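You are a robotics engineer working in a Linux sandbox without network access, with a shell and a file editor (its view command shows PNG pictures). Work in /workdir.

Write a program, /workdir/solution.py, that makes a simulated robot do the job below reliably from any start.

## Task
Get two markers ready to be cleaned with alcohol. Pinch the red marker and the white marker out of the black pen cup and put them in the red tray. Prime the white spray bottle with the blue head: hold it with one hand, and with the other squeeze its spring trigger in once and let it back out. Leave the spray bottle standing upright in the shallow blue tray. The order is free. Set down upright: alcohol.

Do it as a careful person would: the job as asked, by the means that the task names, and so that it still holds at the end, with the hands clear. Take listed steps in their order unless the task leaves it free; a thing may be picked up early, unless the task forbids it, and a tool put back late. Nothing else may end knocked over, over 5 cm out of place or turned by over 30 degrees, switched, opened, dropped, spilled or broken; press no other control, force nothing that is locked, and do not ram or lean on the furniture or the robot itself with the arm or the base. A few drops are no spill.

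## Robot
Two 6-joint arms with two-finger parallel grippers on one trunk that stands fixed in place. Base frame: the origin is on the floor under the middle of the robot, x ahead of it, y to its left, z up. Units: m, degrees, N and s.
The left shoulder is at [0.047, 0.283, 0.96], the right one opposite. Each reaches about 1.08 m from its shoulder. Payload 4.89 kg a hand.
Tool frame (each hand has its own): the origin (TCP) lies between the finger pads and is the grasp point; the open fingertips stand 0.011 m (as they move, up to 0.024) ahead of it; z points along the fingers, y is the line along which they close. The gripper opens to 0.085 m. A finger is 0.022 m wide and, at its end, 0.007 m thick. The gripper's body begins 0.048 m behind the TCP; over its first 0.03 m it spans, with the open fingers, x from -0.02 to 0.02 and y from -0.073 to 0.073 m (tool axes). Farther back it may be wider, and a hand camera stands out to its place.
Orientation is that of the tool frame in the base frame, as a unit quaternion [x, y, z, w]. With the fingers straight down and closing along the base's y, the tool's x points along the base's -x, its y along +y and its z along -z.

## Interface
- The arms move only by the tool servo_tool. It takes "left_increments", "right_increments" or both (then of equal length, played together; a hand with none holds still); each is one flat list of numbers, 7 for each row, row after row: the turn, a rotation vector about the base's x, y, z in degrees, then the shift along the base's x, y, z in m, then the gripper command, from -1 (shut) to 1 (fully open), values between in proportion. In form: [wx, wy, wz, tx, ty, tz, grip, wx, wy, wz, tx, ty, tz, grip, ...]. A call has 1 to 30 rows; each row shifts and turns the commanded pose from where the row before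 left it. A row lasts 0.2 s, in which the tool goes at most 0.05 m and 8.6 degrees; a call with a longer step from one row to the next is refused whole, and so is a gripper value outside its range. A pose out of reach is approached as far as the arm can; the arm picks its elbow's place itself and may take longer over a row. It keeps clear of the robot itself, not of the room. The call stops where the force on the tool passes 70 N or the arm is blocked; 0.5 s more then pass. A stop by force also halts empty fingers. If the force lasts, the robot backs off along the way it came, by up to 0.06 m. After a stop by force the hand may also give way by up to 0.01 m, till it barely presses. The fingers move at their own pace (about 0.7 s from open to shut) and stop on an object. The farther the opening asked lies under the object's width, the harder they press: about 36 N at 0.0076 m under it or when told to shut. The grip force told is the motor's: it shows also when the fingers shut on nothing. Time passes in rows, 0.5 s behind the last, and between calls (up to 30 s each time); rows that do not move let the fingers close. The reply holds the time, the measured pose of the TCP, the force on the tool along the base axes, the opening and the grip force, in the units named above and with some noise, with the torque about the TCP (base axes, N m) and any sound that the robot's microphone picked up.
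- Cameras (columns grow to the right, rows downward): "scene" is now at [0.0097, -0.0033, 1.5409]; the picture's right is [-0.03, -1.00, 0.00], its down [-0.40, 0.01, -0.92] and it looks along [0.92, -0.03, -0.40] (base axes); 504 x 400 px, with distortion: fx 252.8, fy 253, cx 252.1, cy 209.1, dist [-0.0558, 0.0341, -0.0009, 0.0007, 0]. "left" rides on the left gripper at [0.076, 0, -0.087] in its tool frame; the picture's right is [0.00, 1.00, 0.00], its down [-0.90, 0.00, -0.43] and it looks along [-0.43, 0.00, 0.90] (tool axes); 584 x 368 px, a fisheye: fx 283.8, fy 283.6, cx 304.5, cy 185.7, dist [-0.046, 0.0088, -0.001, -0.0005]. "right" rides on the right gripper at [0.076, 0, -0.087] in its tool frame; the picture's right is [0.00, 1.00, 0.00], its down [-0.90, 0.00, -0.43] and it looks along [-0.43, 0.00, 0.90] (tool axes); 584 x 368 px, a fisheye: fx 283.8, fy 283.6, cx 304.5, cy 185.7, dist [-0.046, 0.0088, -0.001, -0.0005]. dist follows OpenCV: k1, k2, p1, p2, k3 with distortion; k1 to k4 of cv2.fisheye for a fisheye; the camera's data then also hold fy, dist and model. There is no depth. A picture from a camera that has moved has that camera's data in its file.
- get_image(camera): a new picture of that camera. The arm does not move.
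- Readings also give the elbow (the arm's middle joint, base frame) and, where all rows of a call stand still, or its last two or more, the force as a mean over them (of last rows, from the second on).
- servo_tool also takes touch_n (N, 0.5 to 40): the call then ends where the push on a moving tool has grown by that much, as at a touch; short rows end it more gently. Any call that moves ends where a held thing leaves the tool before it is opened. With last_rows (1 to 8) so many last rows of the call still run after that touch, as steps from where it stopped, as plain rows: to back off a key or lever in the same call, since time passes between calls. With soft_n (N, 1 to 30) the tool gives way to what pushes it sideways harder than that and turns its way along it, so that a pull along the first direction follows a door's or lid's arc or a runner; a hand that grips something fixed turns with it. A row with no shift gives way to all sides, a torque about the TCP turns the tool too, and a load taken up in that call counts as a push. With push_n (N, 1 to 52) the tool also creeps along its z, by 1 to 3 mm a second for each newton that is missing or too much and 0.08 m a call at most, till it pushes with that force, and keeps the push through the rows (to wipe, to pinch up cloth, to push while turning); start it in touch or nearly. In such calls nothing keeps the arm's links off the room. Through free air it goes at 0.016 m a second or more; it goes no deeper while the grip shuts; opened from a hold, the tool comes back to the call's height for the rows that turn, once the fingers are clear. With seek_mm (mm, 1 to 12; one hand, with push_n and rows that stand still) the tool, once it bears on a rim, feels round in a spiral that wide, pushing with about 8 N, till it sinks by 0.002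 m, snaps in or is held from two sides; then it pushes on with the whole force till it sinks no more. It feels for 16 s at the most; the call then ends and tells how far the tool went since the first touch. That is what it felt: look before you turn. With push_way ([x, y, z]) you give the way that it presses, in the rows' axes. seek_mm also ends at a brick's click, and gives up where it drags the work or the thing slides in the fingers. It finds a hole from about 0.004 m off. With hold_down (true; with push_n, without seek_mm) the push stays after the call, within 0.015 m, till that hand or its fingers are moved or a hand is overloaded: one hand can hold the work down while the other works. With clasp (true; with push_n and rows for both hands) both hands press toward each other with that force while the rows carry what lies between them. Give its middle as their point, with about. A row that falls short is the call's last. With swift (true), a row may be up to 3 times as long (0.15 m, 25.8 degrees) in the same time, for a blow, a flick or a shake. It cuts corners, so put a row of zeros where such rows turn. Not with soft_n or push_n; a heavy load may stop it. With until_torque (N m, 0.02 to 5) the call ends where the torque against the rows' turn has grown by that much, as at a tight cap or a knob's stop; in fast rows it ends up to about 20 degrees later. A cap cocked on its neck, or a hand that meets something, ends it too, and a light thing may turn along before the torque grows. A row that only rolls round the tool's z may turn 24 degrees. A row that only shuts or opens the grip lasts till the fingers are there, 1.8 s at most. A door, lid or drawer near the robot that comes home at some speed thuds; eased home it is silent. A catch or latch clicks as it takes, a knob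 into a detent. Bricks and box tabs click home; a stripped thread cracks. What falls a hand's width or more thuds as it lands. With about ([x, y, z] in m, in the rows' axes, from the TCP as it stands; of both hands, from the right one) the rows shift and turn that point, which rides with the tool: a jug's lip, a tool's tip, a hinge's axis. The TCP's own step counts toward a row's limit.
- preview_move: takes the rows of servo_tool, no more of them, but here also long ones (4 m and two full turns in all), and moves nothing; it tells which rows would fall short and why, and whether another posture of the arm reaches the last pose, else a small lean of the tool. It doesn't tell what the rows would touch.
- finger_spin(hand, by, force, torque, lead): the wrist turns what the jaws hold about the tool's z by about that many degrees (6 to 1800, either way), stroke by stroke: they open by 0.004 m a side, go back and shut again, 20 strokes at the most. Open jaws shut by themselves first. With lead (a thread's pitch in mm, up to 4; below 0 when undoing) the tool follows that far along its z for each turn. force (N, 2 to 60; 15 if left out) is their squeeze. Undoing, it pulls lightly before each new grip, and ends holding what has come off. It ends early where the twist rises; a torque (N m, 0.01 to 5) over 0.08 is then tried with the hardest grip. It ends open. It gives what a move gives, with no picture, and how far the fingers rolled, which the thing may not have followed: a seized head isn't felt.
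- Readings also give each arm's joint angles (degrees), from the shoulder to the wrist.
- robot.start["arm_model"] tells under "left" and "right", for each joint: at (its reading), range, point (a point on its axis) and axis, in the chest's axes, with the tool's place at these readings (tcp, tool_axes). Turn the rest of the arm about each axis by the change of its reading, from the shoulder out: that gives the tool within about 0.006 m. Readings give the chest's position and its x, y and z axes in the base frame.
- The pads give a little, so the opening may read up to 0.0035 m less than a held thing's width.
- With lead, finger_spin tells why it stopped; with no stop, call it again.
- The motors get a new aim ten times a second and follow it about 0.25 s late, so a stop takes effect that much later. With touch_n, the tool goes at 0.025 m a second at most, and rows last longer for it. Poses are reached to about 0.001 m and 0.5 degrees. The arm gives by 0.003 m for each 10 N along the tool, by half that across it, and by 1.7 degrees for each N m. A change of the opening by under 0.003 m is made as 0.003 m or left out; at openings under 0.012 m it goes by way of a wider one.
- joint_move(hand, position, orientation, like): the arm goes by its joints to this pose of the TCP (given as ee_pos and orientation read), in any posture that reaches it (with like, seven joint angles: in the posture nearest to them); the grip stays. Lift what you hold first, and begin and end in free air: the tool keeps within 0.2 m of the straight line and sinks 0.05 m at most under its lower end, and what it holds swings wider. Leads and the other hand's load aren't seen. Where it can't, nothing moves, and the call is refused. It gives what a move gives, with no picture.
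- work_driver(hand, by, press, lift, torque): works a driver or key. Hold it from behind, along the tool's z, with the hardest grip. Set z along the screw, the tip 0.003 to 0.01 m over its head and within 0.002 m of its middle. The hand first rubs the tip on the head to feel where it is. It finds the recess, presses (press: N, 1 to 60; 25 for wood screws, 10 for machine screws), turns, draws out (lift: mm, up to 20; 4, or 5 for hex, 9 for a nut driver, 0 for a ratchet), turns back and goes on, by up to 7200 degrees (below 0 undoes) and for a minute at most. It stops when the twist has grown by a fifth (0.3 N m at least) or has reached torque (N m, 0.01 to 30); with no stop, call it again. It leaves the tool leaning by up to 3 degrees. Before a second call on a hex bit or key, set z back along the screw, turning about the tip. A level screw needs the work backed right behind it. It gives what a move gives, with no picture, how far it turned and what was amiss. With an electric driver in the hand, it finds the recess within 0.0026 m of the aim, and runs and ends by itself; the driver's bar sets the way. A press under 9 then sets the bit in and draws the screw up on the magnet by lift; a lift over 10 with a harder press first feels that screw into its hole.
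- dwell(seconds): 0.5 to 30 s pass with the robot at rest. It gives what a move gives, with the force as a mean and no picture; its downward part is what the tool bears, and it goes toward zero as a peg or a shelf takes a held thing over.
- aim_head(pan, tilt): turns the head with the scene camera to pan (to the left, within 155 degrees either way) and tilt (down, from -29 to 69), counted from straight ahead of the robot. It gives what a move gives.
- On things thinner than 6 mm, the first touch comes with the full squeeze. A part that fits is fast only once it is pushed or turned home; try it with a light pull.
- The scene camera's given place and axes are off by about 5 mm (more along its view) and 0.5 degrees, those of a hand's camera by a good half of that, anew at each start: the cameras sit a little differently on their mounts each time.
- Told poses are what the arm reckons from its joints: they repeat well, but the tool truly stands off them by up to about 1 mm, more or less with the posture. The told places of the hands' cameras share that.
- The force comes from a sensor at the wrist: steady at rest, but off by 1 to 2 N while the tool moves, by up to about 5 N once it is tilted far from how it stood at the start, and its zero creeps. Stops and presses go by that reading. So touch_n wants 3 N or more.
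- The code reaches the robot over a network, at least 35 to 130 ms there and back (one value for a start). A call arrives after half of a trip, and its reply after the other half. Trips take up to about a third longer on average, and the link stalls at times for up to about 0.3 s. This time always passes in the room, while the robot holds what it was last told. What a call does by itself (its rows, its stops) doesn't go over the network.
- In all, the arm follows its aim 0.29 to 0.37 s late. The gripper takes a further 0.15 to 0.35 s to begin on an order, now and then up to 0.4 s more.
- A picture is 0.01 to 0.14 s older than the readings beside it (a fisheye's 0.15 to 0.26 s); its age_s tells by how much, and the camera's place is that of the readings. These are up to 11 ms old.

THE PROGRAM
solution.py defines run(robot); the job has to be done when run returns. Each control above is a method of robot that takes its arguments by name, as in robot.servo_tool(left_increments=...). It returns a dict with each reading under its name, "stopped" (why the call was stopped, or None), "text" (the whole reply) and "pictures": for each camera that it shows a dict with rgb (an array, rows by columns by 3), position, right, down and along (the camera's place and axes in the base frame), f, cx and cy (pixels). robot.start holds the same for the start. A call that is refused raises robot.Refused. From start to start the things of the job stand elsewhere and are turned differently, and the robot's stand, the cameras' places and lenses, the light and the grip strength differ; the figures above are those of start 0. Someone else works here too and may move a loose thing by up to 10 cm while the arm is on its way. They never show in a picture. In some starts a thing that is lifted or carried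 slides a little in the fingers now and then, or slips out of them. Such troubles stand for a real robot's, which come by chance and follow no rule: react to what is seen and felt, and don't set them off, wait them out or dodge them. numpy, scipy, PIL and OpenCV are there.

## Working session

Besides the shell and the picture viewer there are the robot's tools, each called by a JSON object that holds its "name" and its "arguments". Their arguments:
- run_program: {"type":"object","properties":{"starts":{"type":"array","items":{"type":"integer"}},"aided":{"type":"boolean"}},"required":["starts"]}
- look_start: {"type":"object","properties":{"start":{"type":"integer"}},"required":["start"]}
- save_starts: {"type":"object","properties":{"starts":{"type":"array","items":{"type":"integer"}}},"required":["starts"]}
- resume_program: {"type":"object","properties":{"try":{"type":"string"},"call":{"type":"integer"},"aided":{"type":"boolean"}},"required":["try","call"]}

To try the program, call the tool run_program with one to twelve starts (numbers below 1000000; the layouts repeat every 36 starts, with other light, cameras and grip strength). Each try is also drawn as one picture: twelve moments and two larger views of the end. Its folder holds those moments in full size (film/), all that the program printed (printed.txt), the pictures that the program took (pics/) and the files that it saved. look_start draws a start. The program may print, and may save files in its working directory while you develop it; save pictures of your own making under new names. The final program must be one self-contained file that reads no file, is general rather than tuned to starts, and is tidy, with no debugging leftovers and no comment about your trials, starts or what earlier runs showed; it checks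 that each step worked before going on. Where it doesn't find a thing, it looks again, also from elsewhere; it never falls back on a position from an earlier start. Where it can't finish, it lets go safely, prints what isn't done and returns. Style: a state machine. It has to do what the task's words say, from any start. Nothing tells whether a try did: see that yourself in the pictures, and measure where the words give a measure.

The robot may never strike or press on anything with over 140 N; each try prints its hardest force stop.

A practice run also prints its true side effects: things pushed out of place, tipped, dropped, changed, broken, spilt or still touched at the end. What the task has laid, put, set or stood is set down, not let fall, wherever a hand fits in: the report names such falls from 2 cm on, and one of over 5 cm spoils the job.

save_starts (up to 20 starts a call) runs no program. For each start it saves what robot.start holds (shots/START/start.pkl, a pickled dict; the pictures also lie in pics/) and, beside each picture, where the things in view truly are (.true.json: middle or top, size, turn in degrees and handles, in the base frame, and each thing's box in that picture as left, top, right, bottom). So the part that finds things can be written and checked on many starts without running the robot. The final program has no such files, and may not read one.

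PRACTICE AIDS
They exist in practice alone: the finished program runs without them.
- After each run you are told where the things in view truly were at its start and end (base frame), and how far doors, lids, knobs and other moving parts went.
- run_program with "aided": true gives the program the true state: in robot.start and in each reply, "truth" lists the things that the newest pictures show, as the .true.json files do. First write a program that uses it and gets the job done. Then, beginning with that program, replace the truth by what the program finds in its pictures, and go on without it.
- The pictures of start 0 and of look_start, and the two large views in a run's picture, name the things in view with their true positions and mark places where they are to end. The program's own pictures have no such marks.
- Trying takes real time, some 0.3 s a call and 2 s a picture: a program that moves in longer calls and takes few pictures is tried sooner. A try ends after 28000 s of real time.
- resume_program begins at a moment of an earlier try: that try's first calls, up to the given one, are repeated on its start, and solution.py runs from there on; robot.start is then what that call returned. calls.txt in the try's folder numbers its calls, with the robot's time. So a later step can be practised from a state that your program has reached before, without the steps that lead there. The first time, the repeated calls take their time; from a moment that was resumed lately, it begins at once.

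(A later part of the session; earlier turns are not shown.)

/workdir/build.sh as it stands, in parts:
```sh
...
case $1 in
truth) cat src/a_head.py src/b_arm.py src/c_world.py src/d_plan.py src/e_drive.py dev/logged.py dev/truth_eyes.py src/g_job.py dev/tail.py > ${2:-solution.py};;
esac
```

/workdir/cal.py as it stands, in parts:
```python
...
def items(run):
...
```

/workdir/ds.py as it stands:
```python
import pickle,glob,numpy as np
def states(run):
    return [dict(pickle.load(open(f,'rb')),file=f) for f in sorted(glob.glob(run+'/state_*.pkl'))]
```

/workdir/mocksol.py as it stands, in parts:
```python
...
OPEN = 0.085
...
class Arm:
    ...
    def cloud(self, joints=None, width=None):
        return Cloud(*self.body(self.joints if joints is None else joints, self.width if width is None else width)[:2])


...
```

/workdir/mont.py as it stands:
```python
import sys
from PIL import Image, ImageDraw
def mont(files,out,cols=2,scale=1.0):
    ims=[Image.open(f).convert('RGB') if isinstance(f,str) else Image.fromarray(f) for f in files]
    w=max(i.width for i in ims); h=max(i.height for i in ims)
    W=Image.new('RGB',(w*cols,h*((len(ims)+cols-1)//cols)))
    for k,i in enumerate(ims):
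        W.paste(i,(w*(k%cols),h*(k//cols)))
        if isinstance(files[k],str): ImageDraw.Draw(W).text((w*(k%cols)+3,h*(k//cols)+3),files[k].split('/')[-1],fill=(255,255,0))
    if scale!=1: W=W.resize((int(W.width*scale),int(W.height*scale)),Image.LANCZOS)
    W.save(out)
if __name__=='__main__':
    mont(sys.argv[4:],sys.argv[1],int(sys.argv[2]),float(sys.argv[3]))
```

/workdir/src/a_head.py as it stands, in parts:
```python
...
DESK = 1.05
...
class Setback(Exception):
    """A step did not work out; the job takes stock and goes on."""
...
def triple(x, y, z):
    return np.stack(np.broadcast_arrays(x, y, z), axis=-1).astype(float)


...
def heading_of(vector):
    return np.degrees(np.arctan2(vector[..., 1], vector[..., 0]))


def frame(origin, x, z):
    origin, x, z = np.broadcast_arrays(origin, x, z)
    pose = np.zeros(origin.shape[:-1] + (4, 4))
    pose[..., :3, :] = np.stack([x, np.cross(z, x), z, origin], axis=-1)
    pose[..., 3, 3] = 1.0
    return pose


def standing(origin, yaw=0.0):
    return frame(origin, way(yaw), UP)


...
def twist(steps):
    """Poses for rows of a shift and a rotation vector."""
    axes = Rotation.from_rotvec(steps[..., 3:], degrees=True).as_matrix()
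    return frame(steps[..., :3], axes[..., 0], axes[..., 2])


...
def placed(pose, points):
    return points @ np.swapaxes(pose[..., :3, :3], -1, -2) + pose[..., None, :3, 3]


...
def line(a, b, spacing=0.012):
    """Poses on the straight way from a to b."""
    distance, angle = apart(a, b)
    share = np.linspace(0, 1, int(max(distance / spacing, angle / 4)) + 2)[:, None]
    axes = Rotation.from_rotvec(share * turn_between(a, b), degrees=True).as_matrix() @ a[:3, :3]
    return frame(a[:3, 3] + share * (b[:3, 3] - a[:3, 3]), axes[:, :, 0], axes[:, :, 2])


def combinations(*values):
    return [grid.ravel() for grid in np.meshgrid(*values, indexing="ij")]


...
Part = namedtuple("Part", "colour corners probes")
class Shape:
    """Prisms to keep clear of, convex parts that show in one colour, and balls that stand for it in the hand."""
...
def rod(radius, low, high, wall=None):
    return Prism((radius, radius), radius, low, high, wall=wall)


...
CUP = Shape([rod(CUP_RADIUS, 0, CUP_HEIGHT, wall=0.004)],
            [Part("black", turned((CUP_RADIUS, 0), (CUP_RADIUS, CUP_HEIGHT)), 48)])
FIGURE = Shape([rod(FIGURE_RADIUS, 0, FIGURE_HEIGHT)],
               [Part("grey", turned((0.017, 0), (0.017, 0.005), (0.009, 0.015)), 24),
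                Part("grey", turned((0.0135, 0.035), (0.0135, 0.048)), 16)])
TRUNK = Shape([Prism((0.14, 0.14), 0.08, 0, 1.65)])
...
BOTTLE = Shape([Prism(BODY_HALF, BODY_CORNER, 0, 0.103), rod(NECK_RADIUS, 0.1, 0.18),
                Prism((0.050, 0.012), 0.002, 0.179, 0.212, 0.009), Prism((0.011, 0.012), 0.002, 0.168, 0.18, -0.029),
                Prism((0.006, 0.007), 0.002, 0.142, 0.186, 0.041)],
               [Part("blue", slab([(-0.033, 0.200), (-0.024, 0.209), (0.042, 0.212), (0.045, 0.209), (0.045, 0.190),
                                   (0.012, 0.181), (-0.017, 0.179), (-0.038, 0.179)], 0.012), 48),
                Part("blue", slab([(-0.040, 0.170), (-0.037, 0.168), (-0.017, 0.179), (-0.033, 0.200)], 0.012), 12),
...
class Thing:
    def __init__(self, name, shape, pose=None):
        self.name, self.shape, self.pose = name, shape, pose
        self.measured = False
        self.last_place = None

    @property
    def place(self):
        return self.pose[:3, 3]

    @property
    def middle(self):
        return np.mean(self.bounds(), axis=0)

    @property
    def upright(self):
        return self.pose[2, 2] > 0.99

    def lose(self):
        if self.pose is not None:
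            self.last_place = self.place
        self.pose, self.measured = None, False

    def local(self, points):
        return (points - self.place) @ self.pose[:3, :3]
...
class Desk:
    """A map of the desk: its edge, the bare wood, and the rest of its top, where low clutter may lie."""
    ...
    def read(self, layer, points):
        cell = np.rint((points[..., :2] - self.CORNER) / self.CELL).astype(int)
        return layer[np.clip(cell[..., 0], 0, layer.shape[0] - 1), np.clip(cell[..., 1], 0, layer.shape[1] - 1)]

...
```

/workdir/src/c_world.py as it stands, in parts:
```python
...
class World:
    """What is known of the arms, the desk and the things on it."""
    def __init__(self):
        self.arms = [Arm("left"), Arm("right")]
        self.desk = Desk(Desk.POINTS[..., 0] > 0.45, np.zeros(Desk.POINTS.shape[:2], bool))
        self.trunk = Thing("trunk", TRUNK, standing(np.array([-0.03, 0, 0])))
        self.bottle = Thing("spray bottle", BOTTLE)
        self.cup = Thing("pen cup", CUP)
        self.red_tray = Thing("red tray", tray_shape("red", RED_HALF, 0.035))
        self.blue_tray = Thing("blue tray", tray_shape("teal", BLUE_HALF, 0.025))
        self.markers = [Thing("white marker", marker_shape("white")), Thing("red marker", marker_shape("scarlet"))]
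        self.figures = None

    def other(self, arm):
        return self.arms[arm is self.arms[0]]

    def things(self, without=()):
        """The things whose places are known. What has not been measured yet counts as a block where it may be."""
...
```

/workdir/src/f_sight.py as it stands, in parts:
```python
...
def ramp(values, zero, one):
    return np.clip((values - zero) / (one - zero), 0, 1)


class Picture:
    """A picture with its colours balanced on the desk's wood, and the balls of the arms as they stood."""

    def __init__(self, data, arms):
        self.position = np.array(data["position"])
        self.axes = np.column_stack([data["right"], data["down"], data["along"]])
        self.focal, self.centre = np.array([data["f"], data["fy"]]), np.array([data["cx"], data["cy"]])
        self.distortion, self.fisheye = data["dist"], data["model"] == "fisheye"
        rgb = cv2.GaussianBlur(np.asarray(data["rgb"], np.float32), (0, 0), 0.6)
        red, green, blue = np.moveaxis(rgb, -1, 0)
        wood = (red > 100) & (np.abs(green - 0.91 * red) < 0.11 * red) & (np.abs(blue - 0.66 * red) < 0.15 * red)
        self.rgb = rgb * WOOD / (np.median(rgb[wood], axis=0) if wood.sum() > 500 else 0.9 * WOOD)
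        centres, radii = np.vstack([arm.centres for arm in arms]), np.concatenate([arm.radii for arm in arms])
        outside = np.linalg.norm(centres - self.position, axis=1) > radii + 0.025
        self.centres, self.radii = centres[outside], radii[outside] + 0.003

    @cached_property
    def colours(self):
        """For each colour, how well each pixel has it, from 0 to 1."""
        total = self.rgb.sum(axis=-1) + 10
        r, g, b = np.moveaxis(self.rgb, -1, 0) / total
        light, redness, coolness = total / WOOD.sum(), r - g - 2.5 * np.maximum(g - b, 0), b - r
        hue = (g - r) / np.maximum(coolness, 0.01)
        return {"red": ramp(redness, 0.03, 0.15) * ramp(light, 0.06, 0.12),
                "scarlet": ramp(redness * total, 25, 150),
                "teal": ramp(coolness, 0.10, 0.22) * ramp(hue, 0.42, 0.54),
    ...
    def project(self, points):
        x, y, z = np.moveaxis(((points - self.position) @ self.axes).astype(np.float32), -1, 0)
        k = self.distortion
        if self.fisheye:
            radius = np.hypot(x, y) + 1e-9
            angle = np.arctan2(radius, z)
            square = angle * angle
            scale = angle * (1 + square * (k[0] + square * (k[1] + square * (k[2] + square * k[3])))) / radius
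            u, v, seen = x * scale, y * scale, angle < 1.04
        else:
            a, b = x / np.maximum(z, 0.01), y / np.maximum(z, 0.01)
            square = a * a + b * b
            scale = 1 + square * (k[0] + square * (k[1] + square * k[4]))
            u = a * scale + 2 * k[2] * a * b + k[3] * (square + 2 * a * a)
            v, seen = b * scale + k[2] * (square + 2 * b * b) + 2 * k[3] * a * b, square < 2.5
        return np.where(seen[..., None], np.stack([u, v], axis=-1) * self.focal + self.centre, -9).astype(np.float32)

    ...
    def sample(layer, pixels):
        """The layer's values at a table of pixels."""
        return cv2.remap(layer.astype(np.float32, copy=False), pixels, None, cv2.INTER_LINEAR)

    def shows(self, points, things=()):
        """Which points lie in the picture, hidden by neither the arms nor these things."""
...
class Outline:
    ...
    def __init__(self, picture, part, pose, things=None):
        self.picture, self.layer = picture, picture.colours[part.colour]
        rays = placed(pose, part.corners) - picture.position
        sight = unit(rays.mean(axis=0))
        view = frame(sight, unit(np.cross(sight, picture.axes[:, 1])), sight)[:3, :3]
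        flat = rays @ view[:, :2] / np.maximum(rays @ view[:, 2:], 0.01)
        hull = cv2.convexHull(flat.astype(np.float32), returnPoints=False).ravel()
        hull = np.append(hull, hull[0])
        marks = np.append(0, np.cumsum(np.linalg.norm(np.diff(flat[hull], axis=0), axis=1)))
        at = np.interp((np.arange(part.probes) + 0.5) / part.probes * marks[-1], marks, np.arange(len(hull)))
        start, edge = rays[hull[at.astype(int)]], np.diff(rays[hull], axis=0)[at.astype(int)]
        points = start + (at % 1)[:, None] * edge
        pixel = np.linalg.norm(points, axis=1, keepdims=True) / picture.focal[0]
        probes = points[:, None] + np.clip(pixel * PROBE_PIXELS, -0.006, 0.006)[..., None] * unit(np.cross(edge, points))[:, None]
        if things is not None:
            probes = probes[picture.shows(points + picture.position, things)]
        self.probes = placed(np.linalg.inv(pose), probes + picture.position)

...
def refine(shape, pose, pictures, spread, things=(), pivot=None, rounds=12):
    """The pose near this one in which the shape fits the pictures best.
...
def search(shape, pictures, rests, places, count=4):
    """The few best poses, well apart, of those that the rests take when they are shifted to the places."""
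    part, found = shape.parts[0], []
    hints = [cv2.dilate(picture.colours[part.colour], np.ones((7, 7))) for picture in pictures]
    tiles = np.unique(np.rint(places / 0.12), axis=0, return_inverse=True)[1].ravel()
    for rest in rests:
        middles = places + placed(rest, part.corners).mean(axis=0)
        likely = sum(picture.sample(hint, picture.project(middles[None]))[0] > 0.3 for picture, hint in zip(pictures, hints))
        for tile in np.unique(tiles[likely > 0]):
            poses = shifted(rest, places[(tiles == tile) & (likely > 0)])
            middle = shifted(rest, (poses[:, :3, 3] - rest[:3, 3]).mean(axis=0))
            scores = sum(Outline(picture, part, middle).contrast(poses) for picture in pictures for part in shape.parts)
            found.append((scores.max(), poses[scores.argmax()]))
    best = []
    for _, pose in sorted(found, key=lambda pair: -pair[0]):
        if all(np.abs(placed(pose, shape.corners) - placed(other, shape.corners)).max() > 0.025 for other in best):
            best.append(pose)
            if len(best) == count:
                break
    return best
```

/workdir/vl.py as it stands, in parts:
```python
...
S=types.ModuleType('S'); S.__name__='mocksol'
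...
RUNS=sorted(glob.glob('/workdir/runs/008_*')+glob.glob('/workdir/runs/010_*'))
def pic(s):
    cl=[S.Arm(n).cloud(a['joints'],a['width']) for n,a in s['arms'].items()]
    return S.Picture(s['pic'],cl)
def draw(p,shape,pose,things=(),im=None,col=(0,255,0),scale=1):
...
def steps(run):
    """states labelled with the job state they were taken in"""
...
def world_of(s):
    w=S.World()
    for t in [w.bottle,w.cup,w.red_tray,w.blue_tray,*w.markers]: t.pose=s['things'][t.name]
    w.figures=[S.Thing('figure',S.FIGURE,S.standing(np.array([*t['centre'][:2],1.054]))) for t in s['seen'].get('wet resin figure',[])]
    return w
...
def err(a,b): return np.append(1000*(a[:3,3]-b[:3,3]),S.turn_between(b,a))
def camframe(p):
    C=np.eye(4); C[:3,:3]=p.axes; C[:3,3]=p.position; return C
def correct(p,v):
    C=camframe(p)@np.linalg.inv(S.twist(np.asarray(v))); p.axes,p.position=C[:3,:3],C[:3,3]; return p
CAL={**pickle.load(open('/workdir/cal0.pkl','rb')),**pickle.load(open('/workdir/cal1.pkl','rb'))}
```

```bash
cd /workdir && python3 - <<'EOF'
p='src/f_sight.py'; s=open(p).read()
s=s.replace('''    def __init__(self, data, arms):
        self.position = np.array(data["position"])
        self.axes = np.column_stack([data["right"], data["down"], data["along"]])
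''','''    def __init__(self, data, mount, arms):
        self.told, self.mount = frame(*(np.array(data[key]) for key in ("position", "right", "along"))), mount
''')
s=s.replace('''    @cached_property
    def colours(self):''','''    @property
    def view(self):
        """The camera's true pose, as far as it is known by now."""
        return self.told @ self.mount.offset

    @property
    def position(self):
        return self.view[:3, 3]

    @cached_property
    def colours(self):''').replace('(points - self.position) @ self.axes','(points - self.position) @ self.view[:3, :3]').replace('picture.axes[:, 1]','picture.view[:3, 1]')
s=s.replace('''class Picture:''','''class Mount:
    """How a camera truly sits, from where it is told to sit, and how well the fit scored that showed it."""

    def __init__(self):
        self.offset, self.score = np.eye(4), 0.0


class Picture:''')
s=s.replace('''        middles = places + placed(rest, part.corners).mean(axis=0)
''','''        corners = placed(rest, part.corners)
        middles = places + np.average(corners, axis=0, weights=ramp(corners[:, 2], *corners[:, 2].max() - [0.2, 0]))
''')
s+='''

# ---------------------------------------------------------------- finding and measuring

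FOUND, CALIBRATED = 0.2, 0.6
REACH = 1.3
PADS = Shape([rod(OPEN, 0, 0.01)], [Part("black", np.column_stack(combinations(
    [-0.0105, 0.0105], [0.043 * side, 0.0445 * side], [-0.0285, 0.009])), 48) for side in (-1, 1)])
# How far a fit may shift and turn a thing, along and about x, y and z.
FLAT, ROUND = np.array([0.008, 0.008, 0, 0, 0, 8]), np.array([0.006, 0.006, 0, 0, 0, 0])
FREE, IN_FINGERS = np.array([0.004, 0.004, 0.003, 4, 4, 4]), np.array([0.006, 0, 0.006, 0, 4, 0])


def grid(middle, radius, spacing, z=DESK):
    """Places on a level disc."""
    x, y = combinations(*[np.arange(-radius, radius + 1e-9, spacing)] * 2)
    return triple(middle[0] + x, middle[1] + y, z)[np.hypot(x, y) <= radius]


def upright_rests(count, span=360):
    return standing(np.zeros(3), np.arange(count) * span / count)


class Eyes:
    """Takes pictures and keeps the world's things up to date with them."""

    def __init__(self, robot, world):
        self.robot, self.world = robot, world
        self.mounts = {camera: Mount() for camera in ("scene", "left", "right")}

    def shoot(self, camera):
        arms, mount = self.world.arms, self.mounts[camera]
        picture = Picture(self.robot.get_image(camera=camera)["pictures"][camera], mount, [arm.cloud() for arm in arms])
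        for arm in arms:
            if arm.name == camera and arm.width > OPEN - 0.001 and mount.score < CALIBRATED:
                self.calibrate(picture, PADS, arm.pose, [0.003, 0.003, 0.005, 0, 0, 0.3], None, 0.45)
        return picture

    @staticmethod
    def calibrate(picture, shape, pose, spread, things, least):
        """Corrects the mount of the picture's camera by a shape whose pose is known."""
        mount, view = picture.mount, picture.view
        fit = refine(shape, pose, [picture], spread, things, view, rounds=16)
        if fit.score > max(mount.score, least):
            mount.offset = np.linalg.inv(picture.told) @ pose @ np.linalg.inv(fit.pose) @ view
            mount.score = fit.score

    def calibrate_head(self, picture):
        parts = [part._replace(corners=placed(thing.pose, part.corners))
                 for thing in self.world.fixtures for part in thing.shape.parts]
        self.calibrate(picture, Shape(TRUNK.prisms, parts), np.eye(4), [0.005, 0.005, 0.008, 0.5, 0.5, 0.5], (), FOUND)

    def map_desk(self, pictures):
        points = Desk.POINTS.reshape(-1, 3)
        bare = np.zeros(Desk.POINTS.shape[:2], bool)
        for picture in pictures:
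            wood = picture.sample(picture.colours["wood"], picture.project(Desk.POINTS)) > 0.5
            wood[wood] = picture.shows(points[wood.ravel()])
            bare |= wood
        labels = ndimage.label(ndimage.binary_opening(bare, iterations=2))[0]
        if not labels.any():
            raise Setback("the desk is not in sight")
        bare &= ndimage.binary_dilation(labels == np.bincount(labels[labels > 0]).argmax(), iterations=2)
        bearing, reach = heading_of(Desk.POINTS).astype(int) // 2 + 90, np.linalg.norm(Desk.POINTS[..., :2], axis=-1)
        edge = np.full(181, np.inf)
        np.minimum.at(edge, bearing[bare], reach[bare])
        self.world.desk = Desk(reach >= ndimage.grey_opening(edge, 7)[bearing], bare)

    def fit(self, thing, pictures, spread, pose=None, pivot=None):
        others = [other for other in self.world.things([thing]) if other.measured]
        return refine(thing.shape, thing.pose if pose is None else pose, pictures, spread, others, pivot)

    def spread(self, thing):
        if thing in self.world.markers or not thing.upright:
            return FREE
        return ROUND if thing.shape in (CUP, FIGURE) else FLAT

    def best_fit(self, thing, pictures, kinds):
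        """The best fit among kinds of poses, each given as rests, places and spread; None if the thing is not there."""
        fits = [self.fit(thing, pictures, spread, pose)
                for rests, places, spread in kinds for pose in search(thing.shape, pictures, rests, places)]
        return max((fit for fit in fits if fit.score > FOUND), key=lambda fit: fit.score * fit.shown ** 0.5, default=None)

    def locate(self, thing, pictures, near=None):
        """Looks for a tray, the cup or the bottle, near a place or on the whole desk; tells whether it is there."""
        desk = self.world.desk
        places = grid(np.zeros(2), REACH, 0.01) if near is None else grid(near, 0.13, 0.006)
        places = places[desk.read(desk.beyond, places) < 0]
        if thing.shape is CUP:
            kinds = [(upright_rests(1), places, ROUND)]
        elif thing.shape is BOTTLE:
            kinds = [(upright_rests(18), places, FLAT)]
        else:
            kinds = [(upright_rests(15, 180), places, FLAT)]
        fit = self.best_fit(thing, pictures, kinds)
        if fit:
            thing.pose, thing.measured = fit.pose, near is not None
        return fit
'''
open(p,'w').write(s)
p='src/c_world.py'; s=open(p).read()
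s=s.replace('''        self.figures = None
''','''        self.fixtures = [self.bottle, self.red_tray, self.cup, self.blue_tray]
        self.figures = None
''',1)
open(p,'w').write(s)
s=open('vl.py').read()
s=s.replace("return S.Picture(s['pic'],cl)","return S.Picture(s['pic'],S.Mount(),cl)").replace("C=np.eye(4); C[:3,:3]=p.axes; C[:3,3]=p.position; return C","return p.view").replace("C=camframe(p)@np.linalg.inv(S.twist(np.asarray(v))); p.axes,p.position=C[:3,:3],C[:3,3]; return p","p.mount.offset=np.linalg.inv(S.twist(np.asarray(v))); return p")
s+='''
class Replay:
    """Eyes fed from saved states"""
    def __init__(s):
        s.w=S.World(); s.e=S.Eyes(s,s.w)
    def get_image(s,camera): return {'pictures':{camera:s.cur['pic']}}
    def shoot(s,st):
        s.cur=st
        for a in s.w.arms:
            d=st['arms'][a.name]; a.joints,a.pose,a.width=d['joints'],d['pose'],d['width']
        return s.e.shoot(st['camera'])
np.set_printoptions(precision=2,suppress=True,linewidth=200)
'''
open('vl.py','w').write(s)
EOF
cat > ev2.py <<'EOF'
from vl import *
import mont,sys
ims=[];R={}
for k,run in enumerate(RUNS):
    G=steps(run)
    if len(G)<4: continue
    r=Replay(); P=[r.shoot(s) for s in G[0][1]]; t0=time.time(); r.e.map_desk(P); t1=time.time()-t0
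    tw=world_of(G[1][1][0]); line=[]
    for t,tt in zip(r.w.fixtures,tw.fixtures):
        t0=time.time(); f=r.e.locate(t,P)
        if not f: line.append(f'{t.name} NONE'); continue
        e=err(f.pose,tt.pose); e[5]=(e[5]+90)%180-90 if 'tray' in t.name else e[5]*(t.name!='pen cup')
        R.setdefault(t.name,[]).append([*e[[0,1,5]],f.score,f.shown,time.time()-t0])
        if np.hypot(*e[:2])>40 or abs(e[5])>25: line.append(f'{t.name} {e[[0,1,5]].round()} {f.score:.2f}')
    if line: print(run[14:],line)
    if run.endswith(('start0','start48','start55','start40')):
        d=r.w.desk; im=np.dstack([(d.beyond<0)*120+(d.room>0)*100,(d.room>0)*200,d.clutter*6000]).astype(np.uint8)[::-1,::-1].copy()
        cv2.circle(im,(160,160),3,(255,255,255)); ims.append(cv2.resize(im,None,fx=2,fy=2,interpolation=0))
for k,v in R.items():
    v=np.array(v); print(k,len(v),'rms',np.sqrt((v[:,:3]**2).mean(0)),'max',np.abs(v[:,:3]).max(0),'score',np.percentile(v[:,3],[0,50,100]),'shown',np.percentile(v[:,4],[0,50]),'t',v[:,5].mean().round(2))
mont.mont(ims,'v/a.png',2,0.9)
EOF
python3 ev2.py
```

```text
008_start10 ['spray bottle [-14.   2. 177.] 0.67']
008_start3 ['spray bottle [-40.  -2. 173.] 0.48']
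008_start6 ['spray bottle [33. -0. 33.] 0.51']
008_start7 ['spray bottle [-21.   1. -37.] 0.64']
008_start8 ['spray bottle [-17.   1. -29.] 0.54']
010_start46 ['spray bottle [ -42.    7. -179.] 0.52']
010_start56 ['spray bottle [44. -0. -1.] 0.57']
spray bottle 23 rms [21.95  5.55 65.65] max [ 44.1   11.29 179.48] score [0.37 0.57 0.67] shown [0.57 1.  ] t 1.71
red tray 23 rms [8.51 8.59 1.48] max [18.9  16.73  5.36] score [0.54 0.66 0.87] shown [0.57 0.71] t 0.55
pen cup 23 rms [10.63  6.1   0.  ] max [19.42 12.94  0.  ] score [0.59 0.77 0.86] shown [1. 1.] t 0.23
blue tray 23 rms [12.37  6.7   1.57] max [22.7  20.2   5.55] score [0.39 0.52 0.81] shown [0.5  0.73] t 0.46
```

View /workdir/v/a.png

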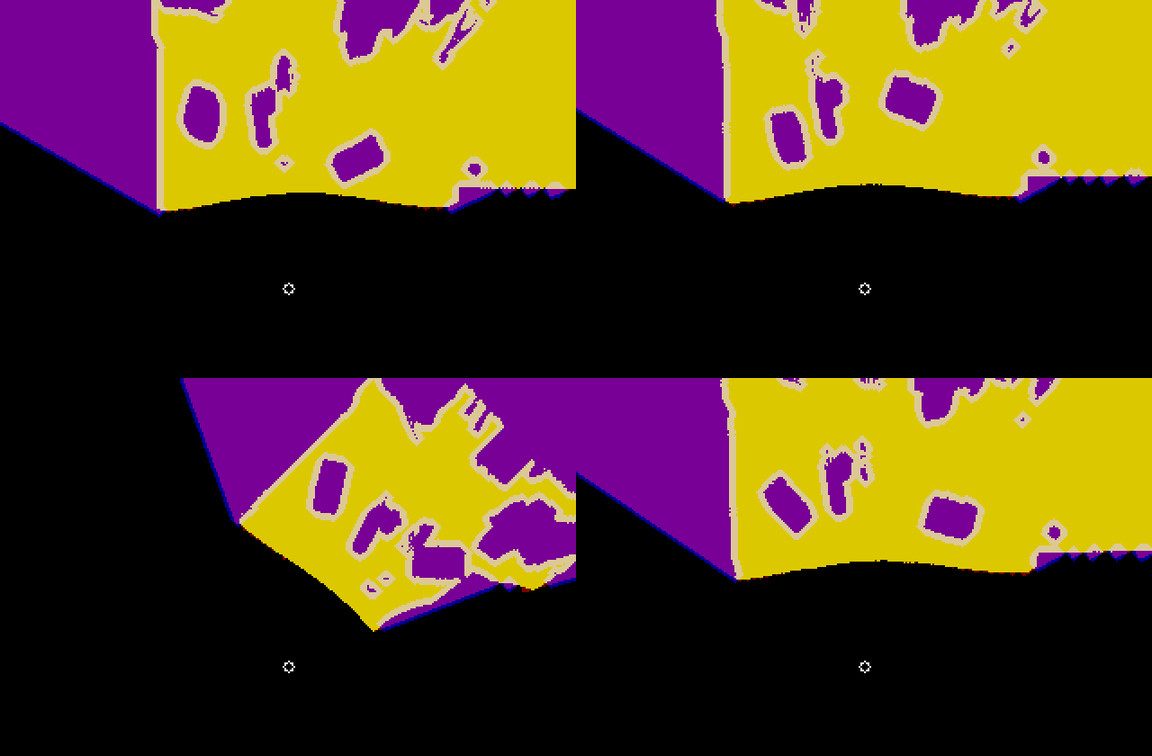

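```bash
cd /workdir && ls && cat build.sh && wc -l src/*.py dev/*.py && cat src/a_head.py
```

```text
R.pkl
all.sh
build.sh
cal.py
cal0.pkl
cal1.pkl
cal2.py
col.py
dev
ds.py
ev1.py
ev2.py
explib.py
extra.json
grips.py
gw.py
holds.py
kin.py
m1.txt
m2.txt
mock.py
mocksol.py
mont.py
moved.py
pics
runs
samples.pkl
shots
solution.py
src
start0
summ.py
t.py
t2.py
t3.py
v
vis.py
vl.py
#!/bin/bash
cd /workdir
case $1 in
truth) cat src/a_head.py src/b_arm.py src/c_world.py src/d_plan.py src/e_drive.py dev/logged.py dev/truth_eyes.py src/g_job.py dev/tail.py > ${2:-solution.py};;
esac
  256 src/a_head.py
  144 src/b_arm.py
  119 src/c_world.py
  284 src/d_plan.py
  123 src/e_drive.py
  280 src/f_sight.py
  281 src/g_job.py
   17 dev/exp1.py
   52 dev/logged.py
   19 dev/tail.py
   54 dev/truth_eyes.py
 1629 total
"""Lays the red and the white marker in the red tray, primes the spray bottle and stands it in the blue tray.

The head camera finds the things roughly; the hand cameras measure them by fitting their outlines. Every move is
planned on a model of the arms and of what stands on the desk. The job itself is the state machine in Job.
Units are m, degrees and N; a pose is a 4 x 4 matrix in the base frame.
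"""
import itertools
from collections import Counter, namedtuple
from enum import Enum, auto
from functools import cached_property

import cv2
import numpy as np
from scipy import ndimage, optimize
from scipy.spatial.distance import cdist
from scipy.spatial.transform import Rotation, Slerp

DESK = 1.05
UP = np.array([0.0, 0.0, 1.0])


class Setback(Exception):
    """A step did not work out; the job takes stock and goes on."""


# ---------------------------------------------------------------- geometry

def unit(vector):
    return vector / np.maximum(np.linalg.norm(vector, axis=-1, keepdims=True), 1e-12)


def dot(a, b):
    return np.sum(a * b, axis=-1)


def triple(x, y, z):
    return np.stack(np.broadcast_arrays(x, y, z), axis=-1).astype(float)


def way(heading, pitch=0.0):
    """The direction with this heading that points down by pitch."""
    heading, pitch = np.radians(heading), np.radians(pitch)
    return triple(np.cos(heading) * np.cos(pitch), np.sin(heading) * np.cos(pitch), -np.sin(pitch))


def heading_of(vector):
    return np.degrees(np.arctan2(vector[..., 1], vector[..., 0]))


def frame(origin, x, z):
    origin, x, z = np.broadcast_arrays(origin, x, z)
    pose = np.zeros(origin.shape[:-1] + (4, 4))
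    pose[..., :3, :] = np.stack([x, np.cross(z, x), z, origin], axis=-1)
    pose[..., 3, 3] = 1.0
    return pose


def standing(origin, yaw=0.0):
    return frame(origin, way(yaw), UP)


def aimed(origin, heading, pitch, camera_up):
    """A tool pose whose fingers close along a level line."""
    return frame(origin, way(heading, pitch - 90.0) * (1 if camera_up else -1), way(heading, pitch))


def twist(steps):
    """Poses for rows of a shift and a rotation vector."""
    axes = Rotation.from_rotvec(steps[..., 3:], degrees=True).as_matrix()
    return frame(steps[..., :3], axes[..., 0], axes[..., 2])


def shifted(pose, shift):
    return frame(pose[..., :3, 3] + shift, pose[..., :3, 0], pose[..., :3, 2])


def backed(pose, distance):
    return shifted(pose, -distance * pose[..., :3, 2])


def placed(pose, points):
    return points @ np.swapaxes(pose[..., :3, :3], -1, -2) + pose[..., None, :3, 3]


def turn_between(a, b):
    return Rotation.from_matrix(b[..., :3, :3] @ np.swapaxes(a[..., :3, :3], -1, -2)).as_rotvec(degrees=True)


def apart(a, b):
    """The distance and the angle between two poses."""
    return np.linalg.norm(b[..., :3, 3] - a[..., :3, 3], axis=-1), np.linalg.norm(turn_between(a, b), axis=-1)


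def line(a, b, spacing=0.012):
    """Poses on the straight way from a to b."""
    distance, angle = apart(a, b)
    share = np.linspace(0, 1, int(max(distance / spacing, angle / 4)) + 2)[:, None]
    axes = Rotation.from_rotvec(share * turn_between(a, b), degrees=True).as_matrix() @ a[:3, :3]
    return frame(a[:3, 3] + share * (b[:3, 3] - a[:3, 3]), axes[:, :, 0], axes[:, :, 2])


def combinations(*values):
    return [grid.ravel() for grid in np.meshgrid(*values, indexing="ij")]


def balls(xs, ys, zs, radius):
    return np.column_stack(combinations(xs, ys, zs, [radius]))


def rim_distance(points, half, corner):
    """Signed distance, seen from above, from a rounded rectangle about the origin."""
    over = np.abs(points[..., :2]) - np.asarray(half) + corner
    return np.linalg.norm(np.maximum(over, 0), axis=-1) + np.minimum(over.max(axis=-1), 0) - corner


def ring(half, corner, z, x=0.0):
    """Points round a level rounded rectangle."""
    out = way(np.arange(9, 360, 18.0))
    return corner * out + np.sign(out) * [half[0] - corner, half[1] - corner, 0] + [x, 0, z]


# ---------------------------------------------------------------- the things

Prism = namedtuple("Prism", "half corner low high x wall", defaults=(0.0, None))
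Part = namedtuple("Part", "colour corners probes")


class Shape:
    """Prisms to keep clear of, convex parts that show in one colour, and balls that stand for it in the hand."""

    def __init__(self, prisms, parts=(), load=None):
        self.prisms, self.parts, self.load = prisms, parts, load
        self.corners = np.vstack([ring(p.half, 0.0, z, p.x) for p in prisms for z in (p.low, p.high)])


def rod(radius, low, high, wall=None):
    return Prism((radius, radius), radius, low, high, wall=wall)


def turned(*profile):
    """The corners of a round part, from pairs of radius and height."""
    return np.vstack([ring((radius, radius), radius, z) for radius, z in profile])


def boxed(half, corner, *profile):
    """The corners of a part with a rounded rectangle for a plan, from pairs of inset and height."""
    return np.vstack([ring(np.subtract(half, inset), max(corner - inset, 0.002), z) for inset, z in profile])


def slab(outline, half_width):
    return np.array([(x, y, z) for x, z in outline for y in (-half_width, half_width)])


def marker_shape(colour):
    return Shape([rod(MARKER_RADIUS, -MARKER_HALF, MARKER_HALF)],
                 [Part(colour, turned((MARKER_RADIUS, -MARKER_HALF), (MARKER_RADIUS, MARKER_HALF)), 72)],
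                 balls([0], [0], np.linspace(-0.069, 0.069, 14), MARKER_RADIUS))


def tray_shape(colour, half, height):
    return Shape([Prism(half, TRAY_CORNER, 0, height, wall=TRAY_WALL)],
                 [Part(colour, boxed(half, TRAY_CORNER, (0.003, 0), (0, height)), 64)])


MARKER_RADIUS, MARKER_HALF = 0.007, 0.075
CUP_RADIUS, CUP_HEIGHT = 0.045, 0.095
BODY_HALF, BODY_CORNER, NECK_RADIUS = (0.033, 0.025), 0.007, 0.015
FIGURE_RADIUS, FIGURE_HEIGHT = 0.017, 0.052
RED_HALF, BLUE_HALF = (0.100, 0.065), (0.120, 0.070)
TRAY_CORNER, TRAY_WALL, TRAY_FLOOR = 0.018, 0.004, 0.004

# A marker's origin is its middle and its z runs along it. The other things have theirs in the middle of the foot.
CUP = Shape([rod(CUP_RADIUS, 0, CUP_HEIGHT, wall=0.004)],
            [Part("black", turned((CUP_RADIUS, 0), (CUP_RADIUS, CUP_HEIGHT)), 48)])
FIGURE = Shape([rod(FIGURE_RADIUS, 0, FIGURE_HEIGHT)],
               [Part("grey", turned((0.017, 0), (0.017, 0.005), (0.009, 0.015)), 24),
                Part("grey", turned((0.0135, 0.035), (0.0135, 0.048)), 16)])
TRUNK = Shape([Prism((0.14, 0.14), 0.08, 0, 1.65)])
# The bottle's x runs toward the nozzle.
BOTTLE = Shape([Prism(BODY_HALF, BODY_CORNER, 0, 0.103), rod(NECK_RADIUS, 0.1, 0.18),
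                Prism((0.050, 0.012), 0.002, 0.179, 0.212, 0.009), Prism((0.011, 0.012), 0.002, 0.168, 0.18, -0.029),
                Prism((0.006, 0.007), 0.002, 0.142, 0.186, 0.041)],
               [Part("blue", slab([(-0.033, 0.200), (-0.024, 0.209), (0.042, 0.212), (0.045, 0.209), (0.045, 0.190),
                                   (0.012, 0.181), (-0.017, 0.179), (-0.038, 0.179)], 0.012), 48),
                Part("blue", slab([(-0.040, 0.170), (-0.037, 0.168), (-0.017, 0.179), (-0.033, 0.200)], 0.012), 12),
                Part("white", boxed(BODY_HALF, BODY_CORNER, (0.003, 0), (0, 0.005), (0, 0.09), (0.006, 0.102)), 32),
                Part("white", turned((NECK_RADIUS, 0.124), (NECK_RADIUS, 0.167)), 12)],
               np.vstack([balls([-0.022, 0, 0.022], [-0.014, 0.014], [0.012, 0.04, 0.065, 0.09], 0.013),
                          balls([0], [0], [0.125, 0.155], 0.018), balls([0.041], [0], [0.15, 0.17], 0.008),
                          balls([-0.025, 0, 0.025, 0.045], [0], [0.195], 0.019)]))


class Thing:
    def __init__(self, name, shape, pose=None):
        self.name, self.shape, self.pose = name, shape, pose
        self.measured = False
        self.last_place = None

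    @property
    def place(self):
        return self.pose[:3, 3]

    @property
    def middle(self):
        return np.mean(self.bounds(), axis=0)

    @property
    def upright(self):
        return self.pose[2, 2] > 0.99

    def lose(self):
        if self.pose is not None:
            self.last_place = self.place
        self.pose, self.measured = None, False

    def local(self, points):
        return (points - self.place) @ self.pose[:3, :3]

    def bounds(self):
        corners = placed(self.pose, self.shape.corners)
        return corners.min(axis=0), corners.max(axis=0)

    def distance(self, points):
        points = self.local(points)
        nearest = np.inf
        for prism in self.shape.prisms:
            side = rim_distance(points - [prism.x, 0, 0], prism.half, prism.corner)
            if prism.wall:
                side = np.abs(side + prism.wall / 2) - prism.wall / 2
            end = np.maximum(prism.low - points[..., 2], points[..., 2] - prism.high)
            outside = np.hypot(np.maximum(side, 0), np.maximum(end, 0))
            nearest = np.minimum(nearest, outside + np.minimum(np.maximum(side, end), 0))
        return nearest


class Desk:
    """A map of the desk: its edge, the bare wood, and the rest of its top, where low clutter may lie."""
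    CELL, CLUTTER = 0.01, 0.025
    CORNER = np.array([-0.5, -1.6])
    POINTS = triple(*np.meshgrid(CORNER[0] + CELL * np.arange(210), CORNER[1] + CELL * np.arange(320),
                                 indexing="ij"), DESK)

    def __init__(self, top, bare):
        self.beyond = self.CELL * (ndimage.distance_transform_edt(~top) - ndimage.distance_transform_edt(top))
        self.room = self.CELL * ndimage.distance_transform_edt(bare)
        self.clutter = self.CLUTTER * ndimage.binary_dilation(~bare & (self.beyond < -0.02), iterations=4)

    def read(self, layer, points):
        cell = np.rint((points[..., :2] - self.CORNER) / self.CELL).astype(int)
        return layer[np.clip(cell[..., 0], 0, layer.shape[0] - 1), np.clip(cell[..., 1], 0, layer.shape[1] - 1)]

    def distance(self, points, wary=False):
        beyond, above = self.read(self.beyond, points), points[..., 2] - DESK - wary * self.read(self.clutter, points)
        return np.where(beyond > 0, np.hypot(beyond, np.maximum(above, 0)), above)
```

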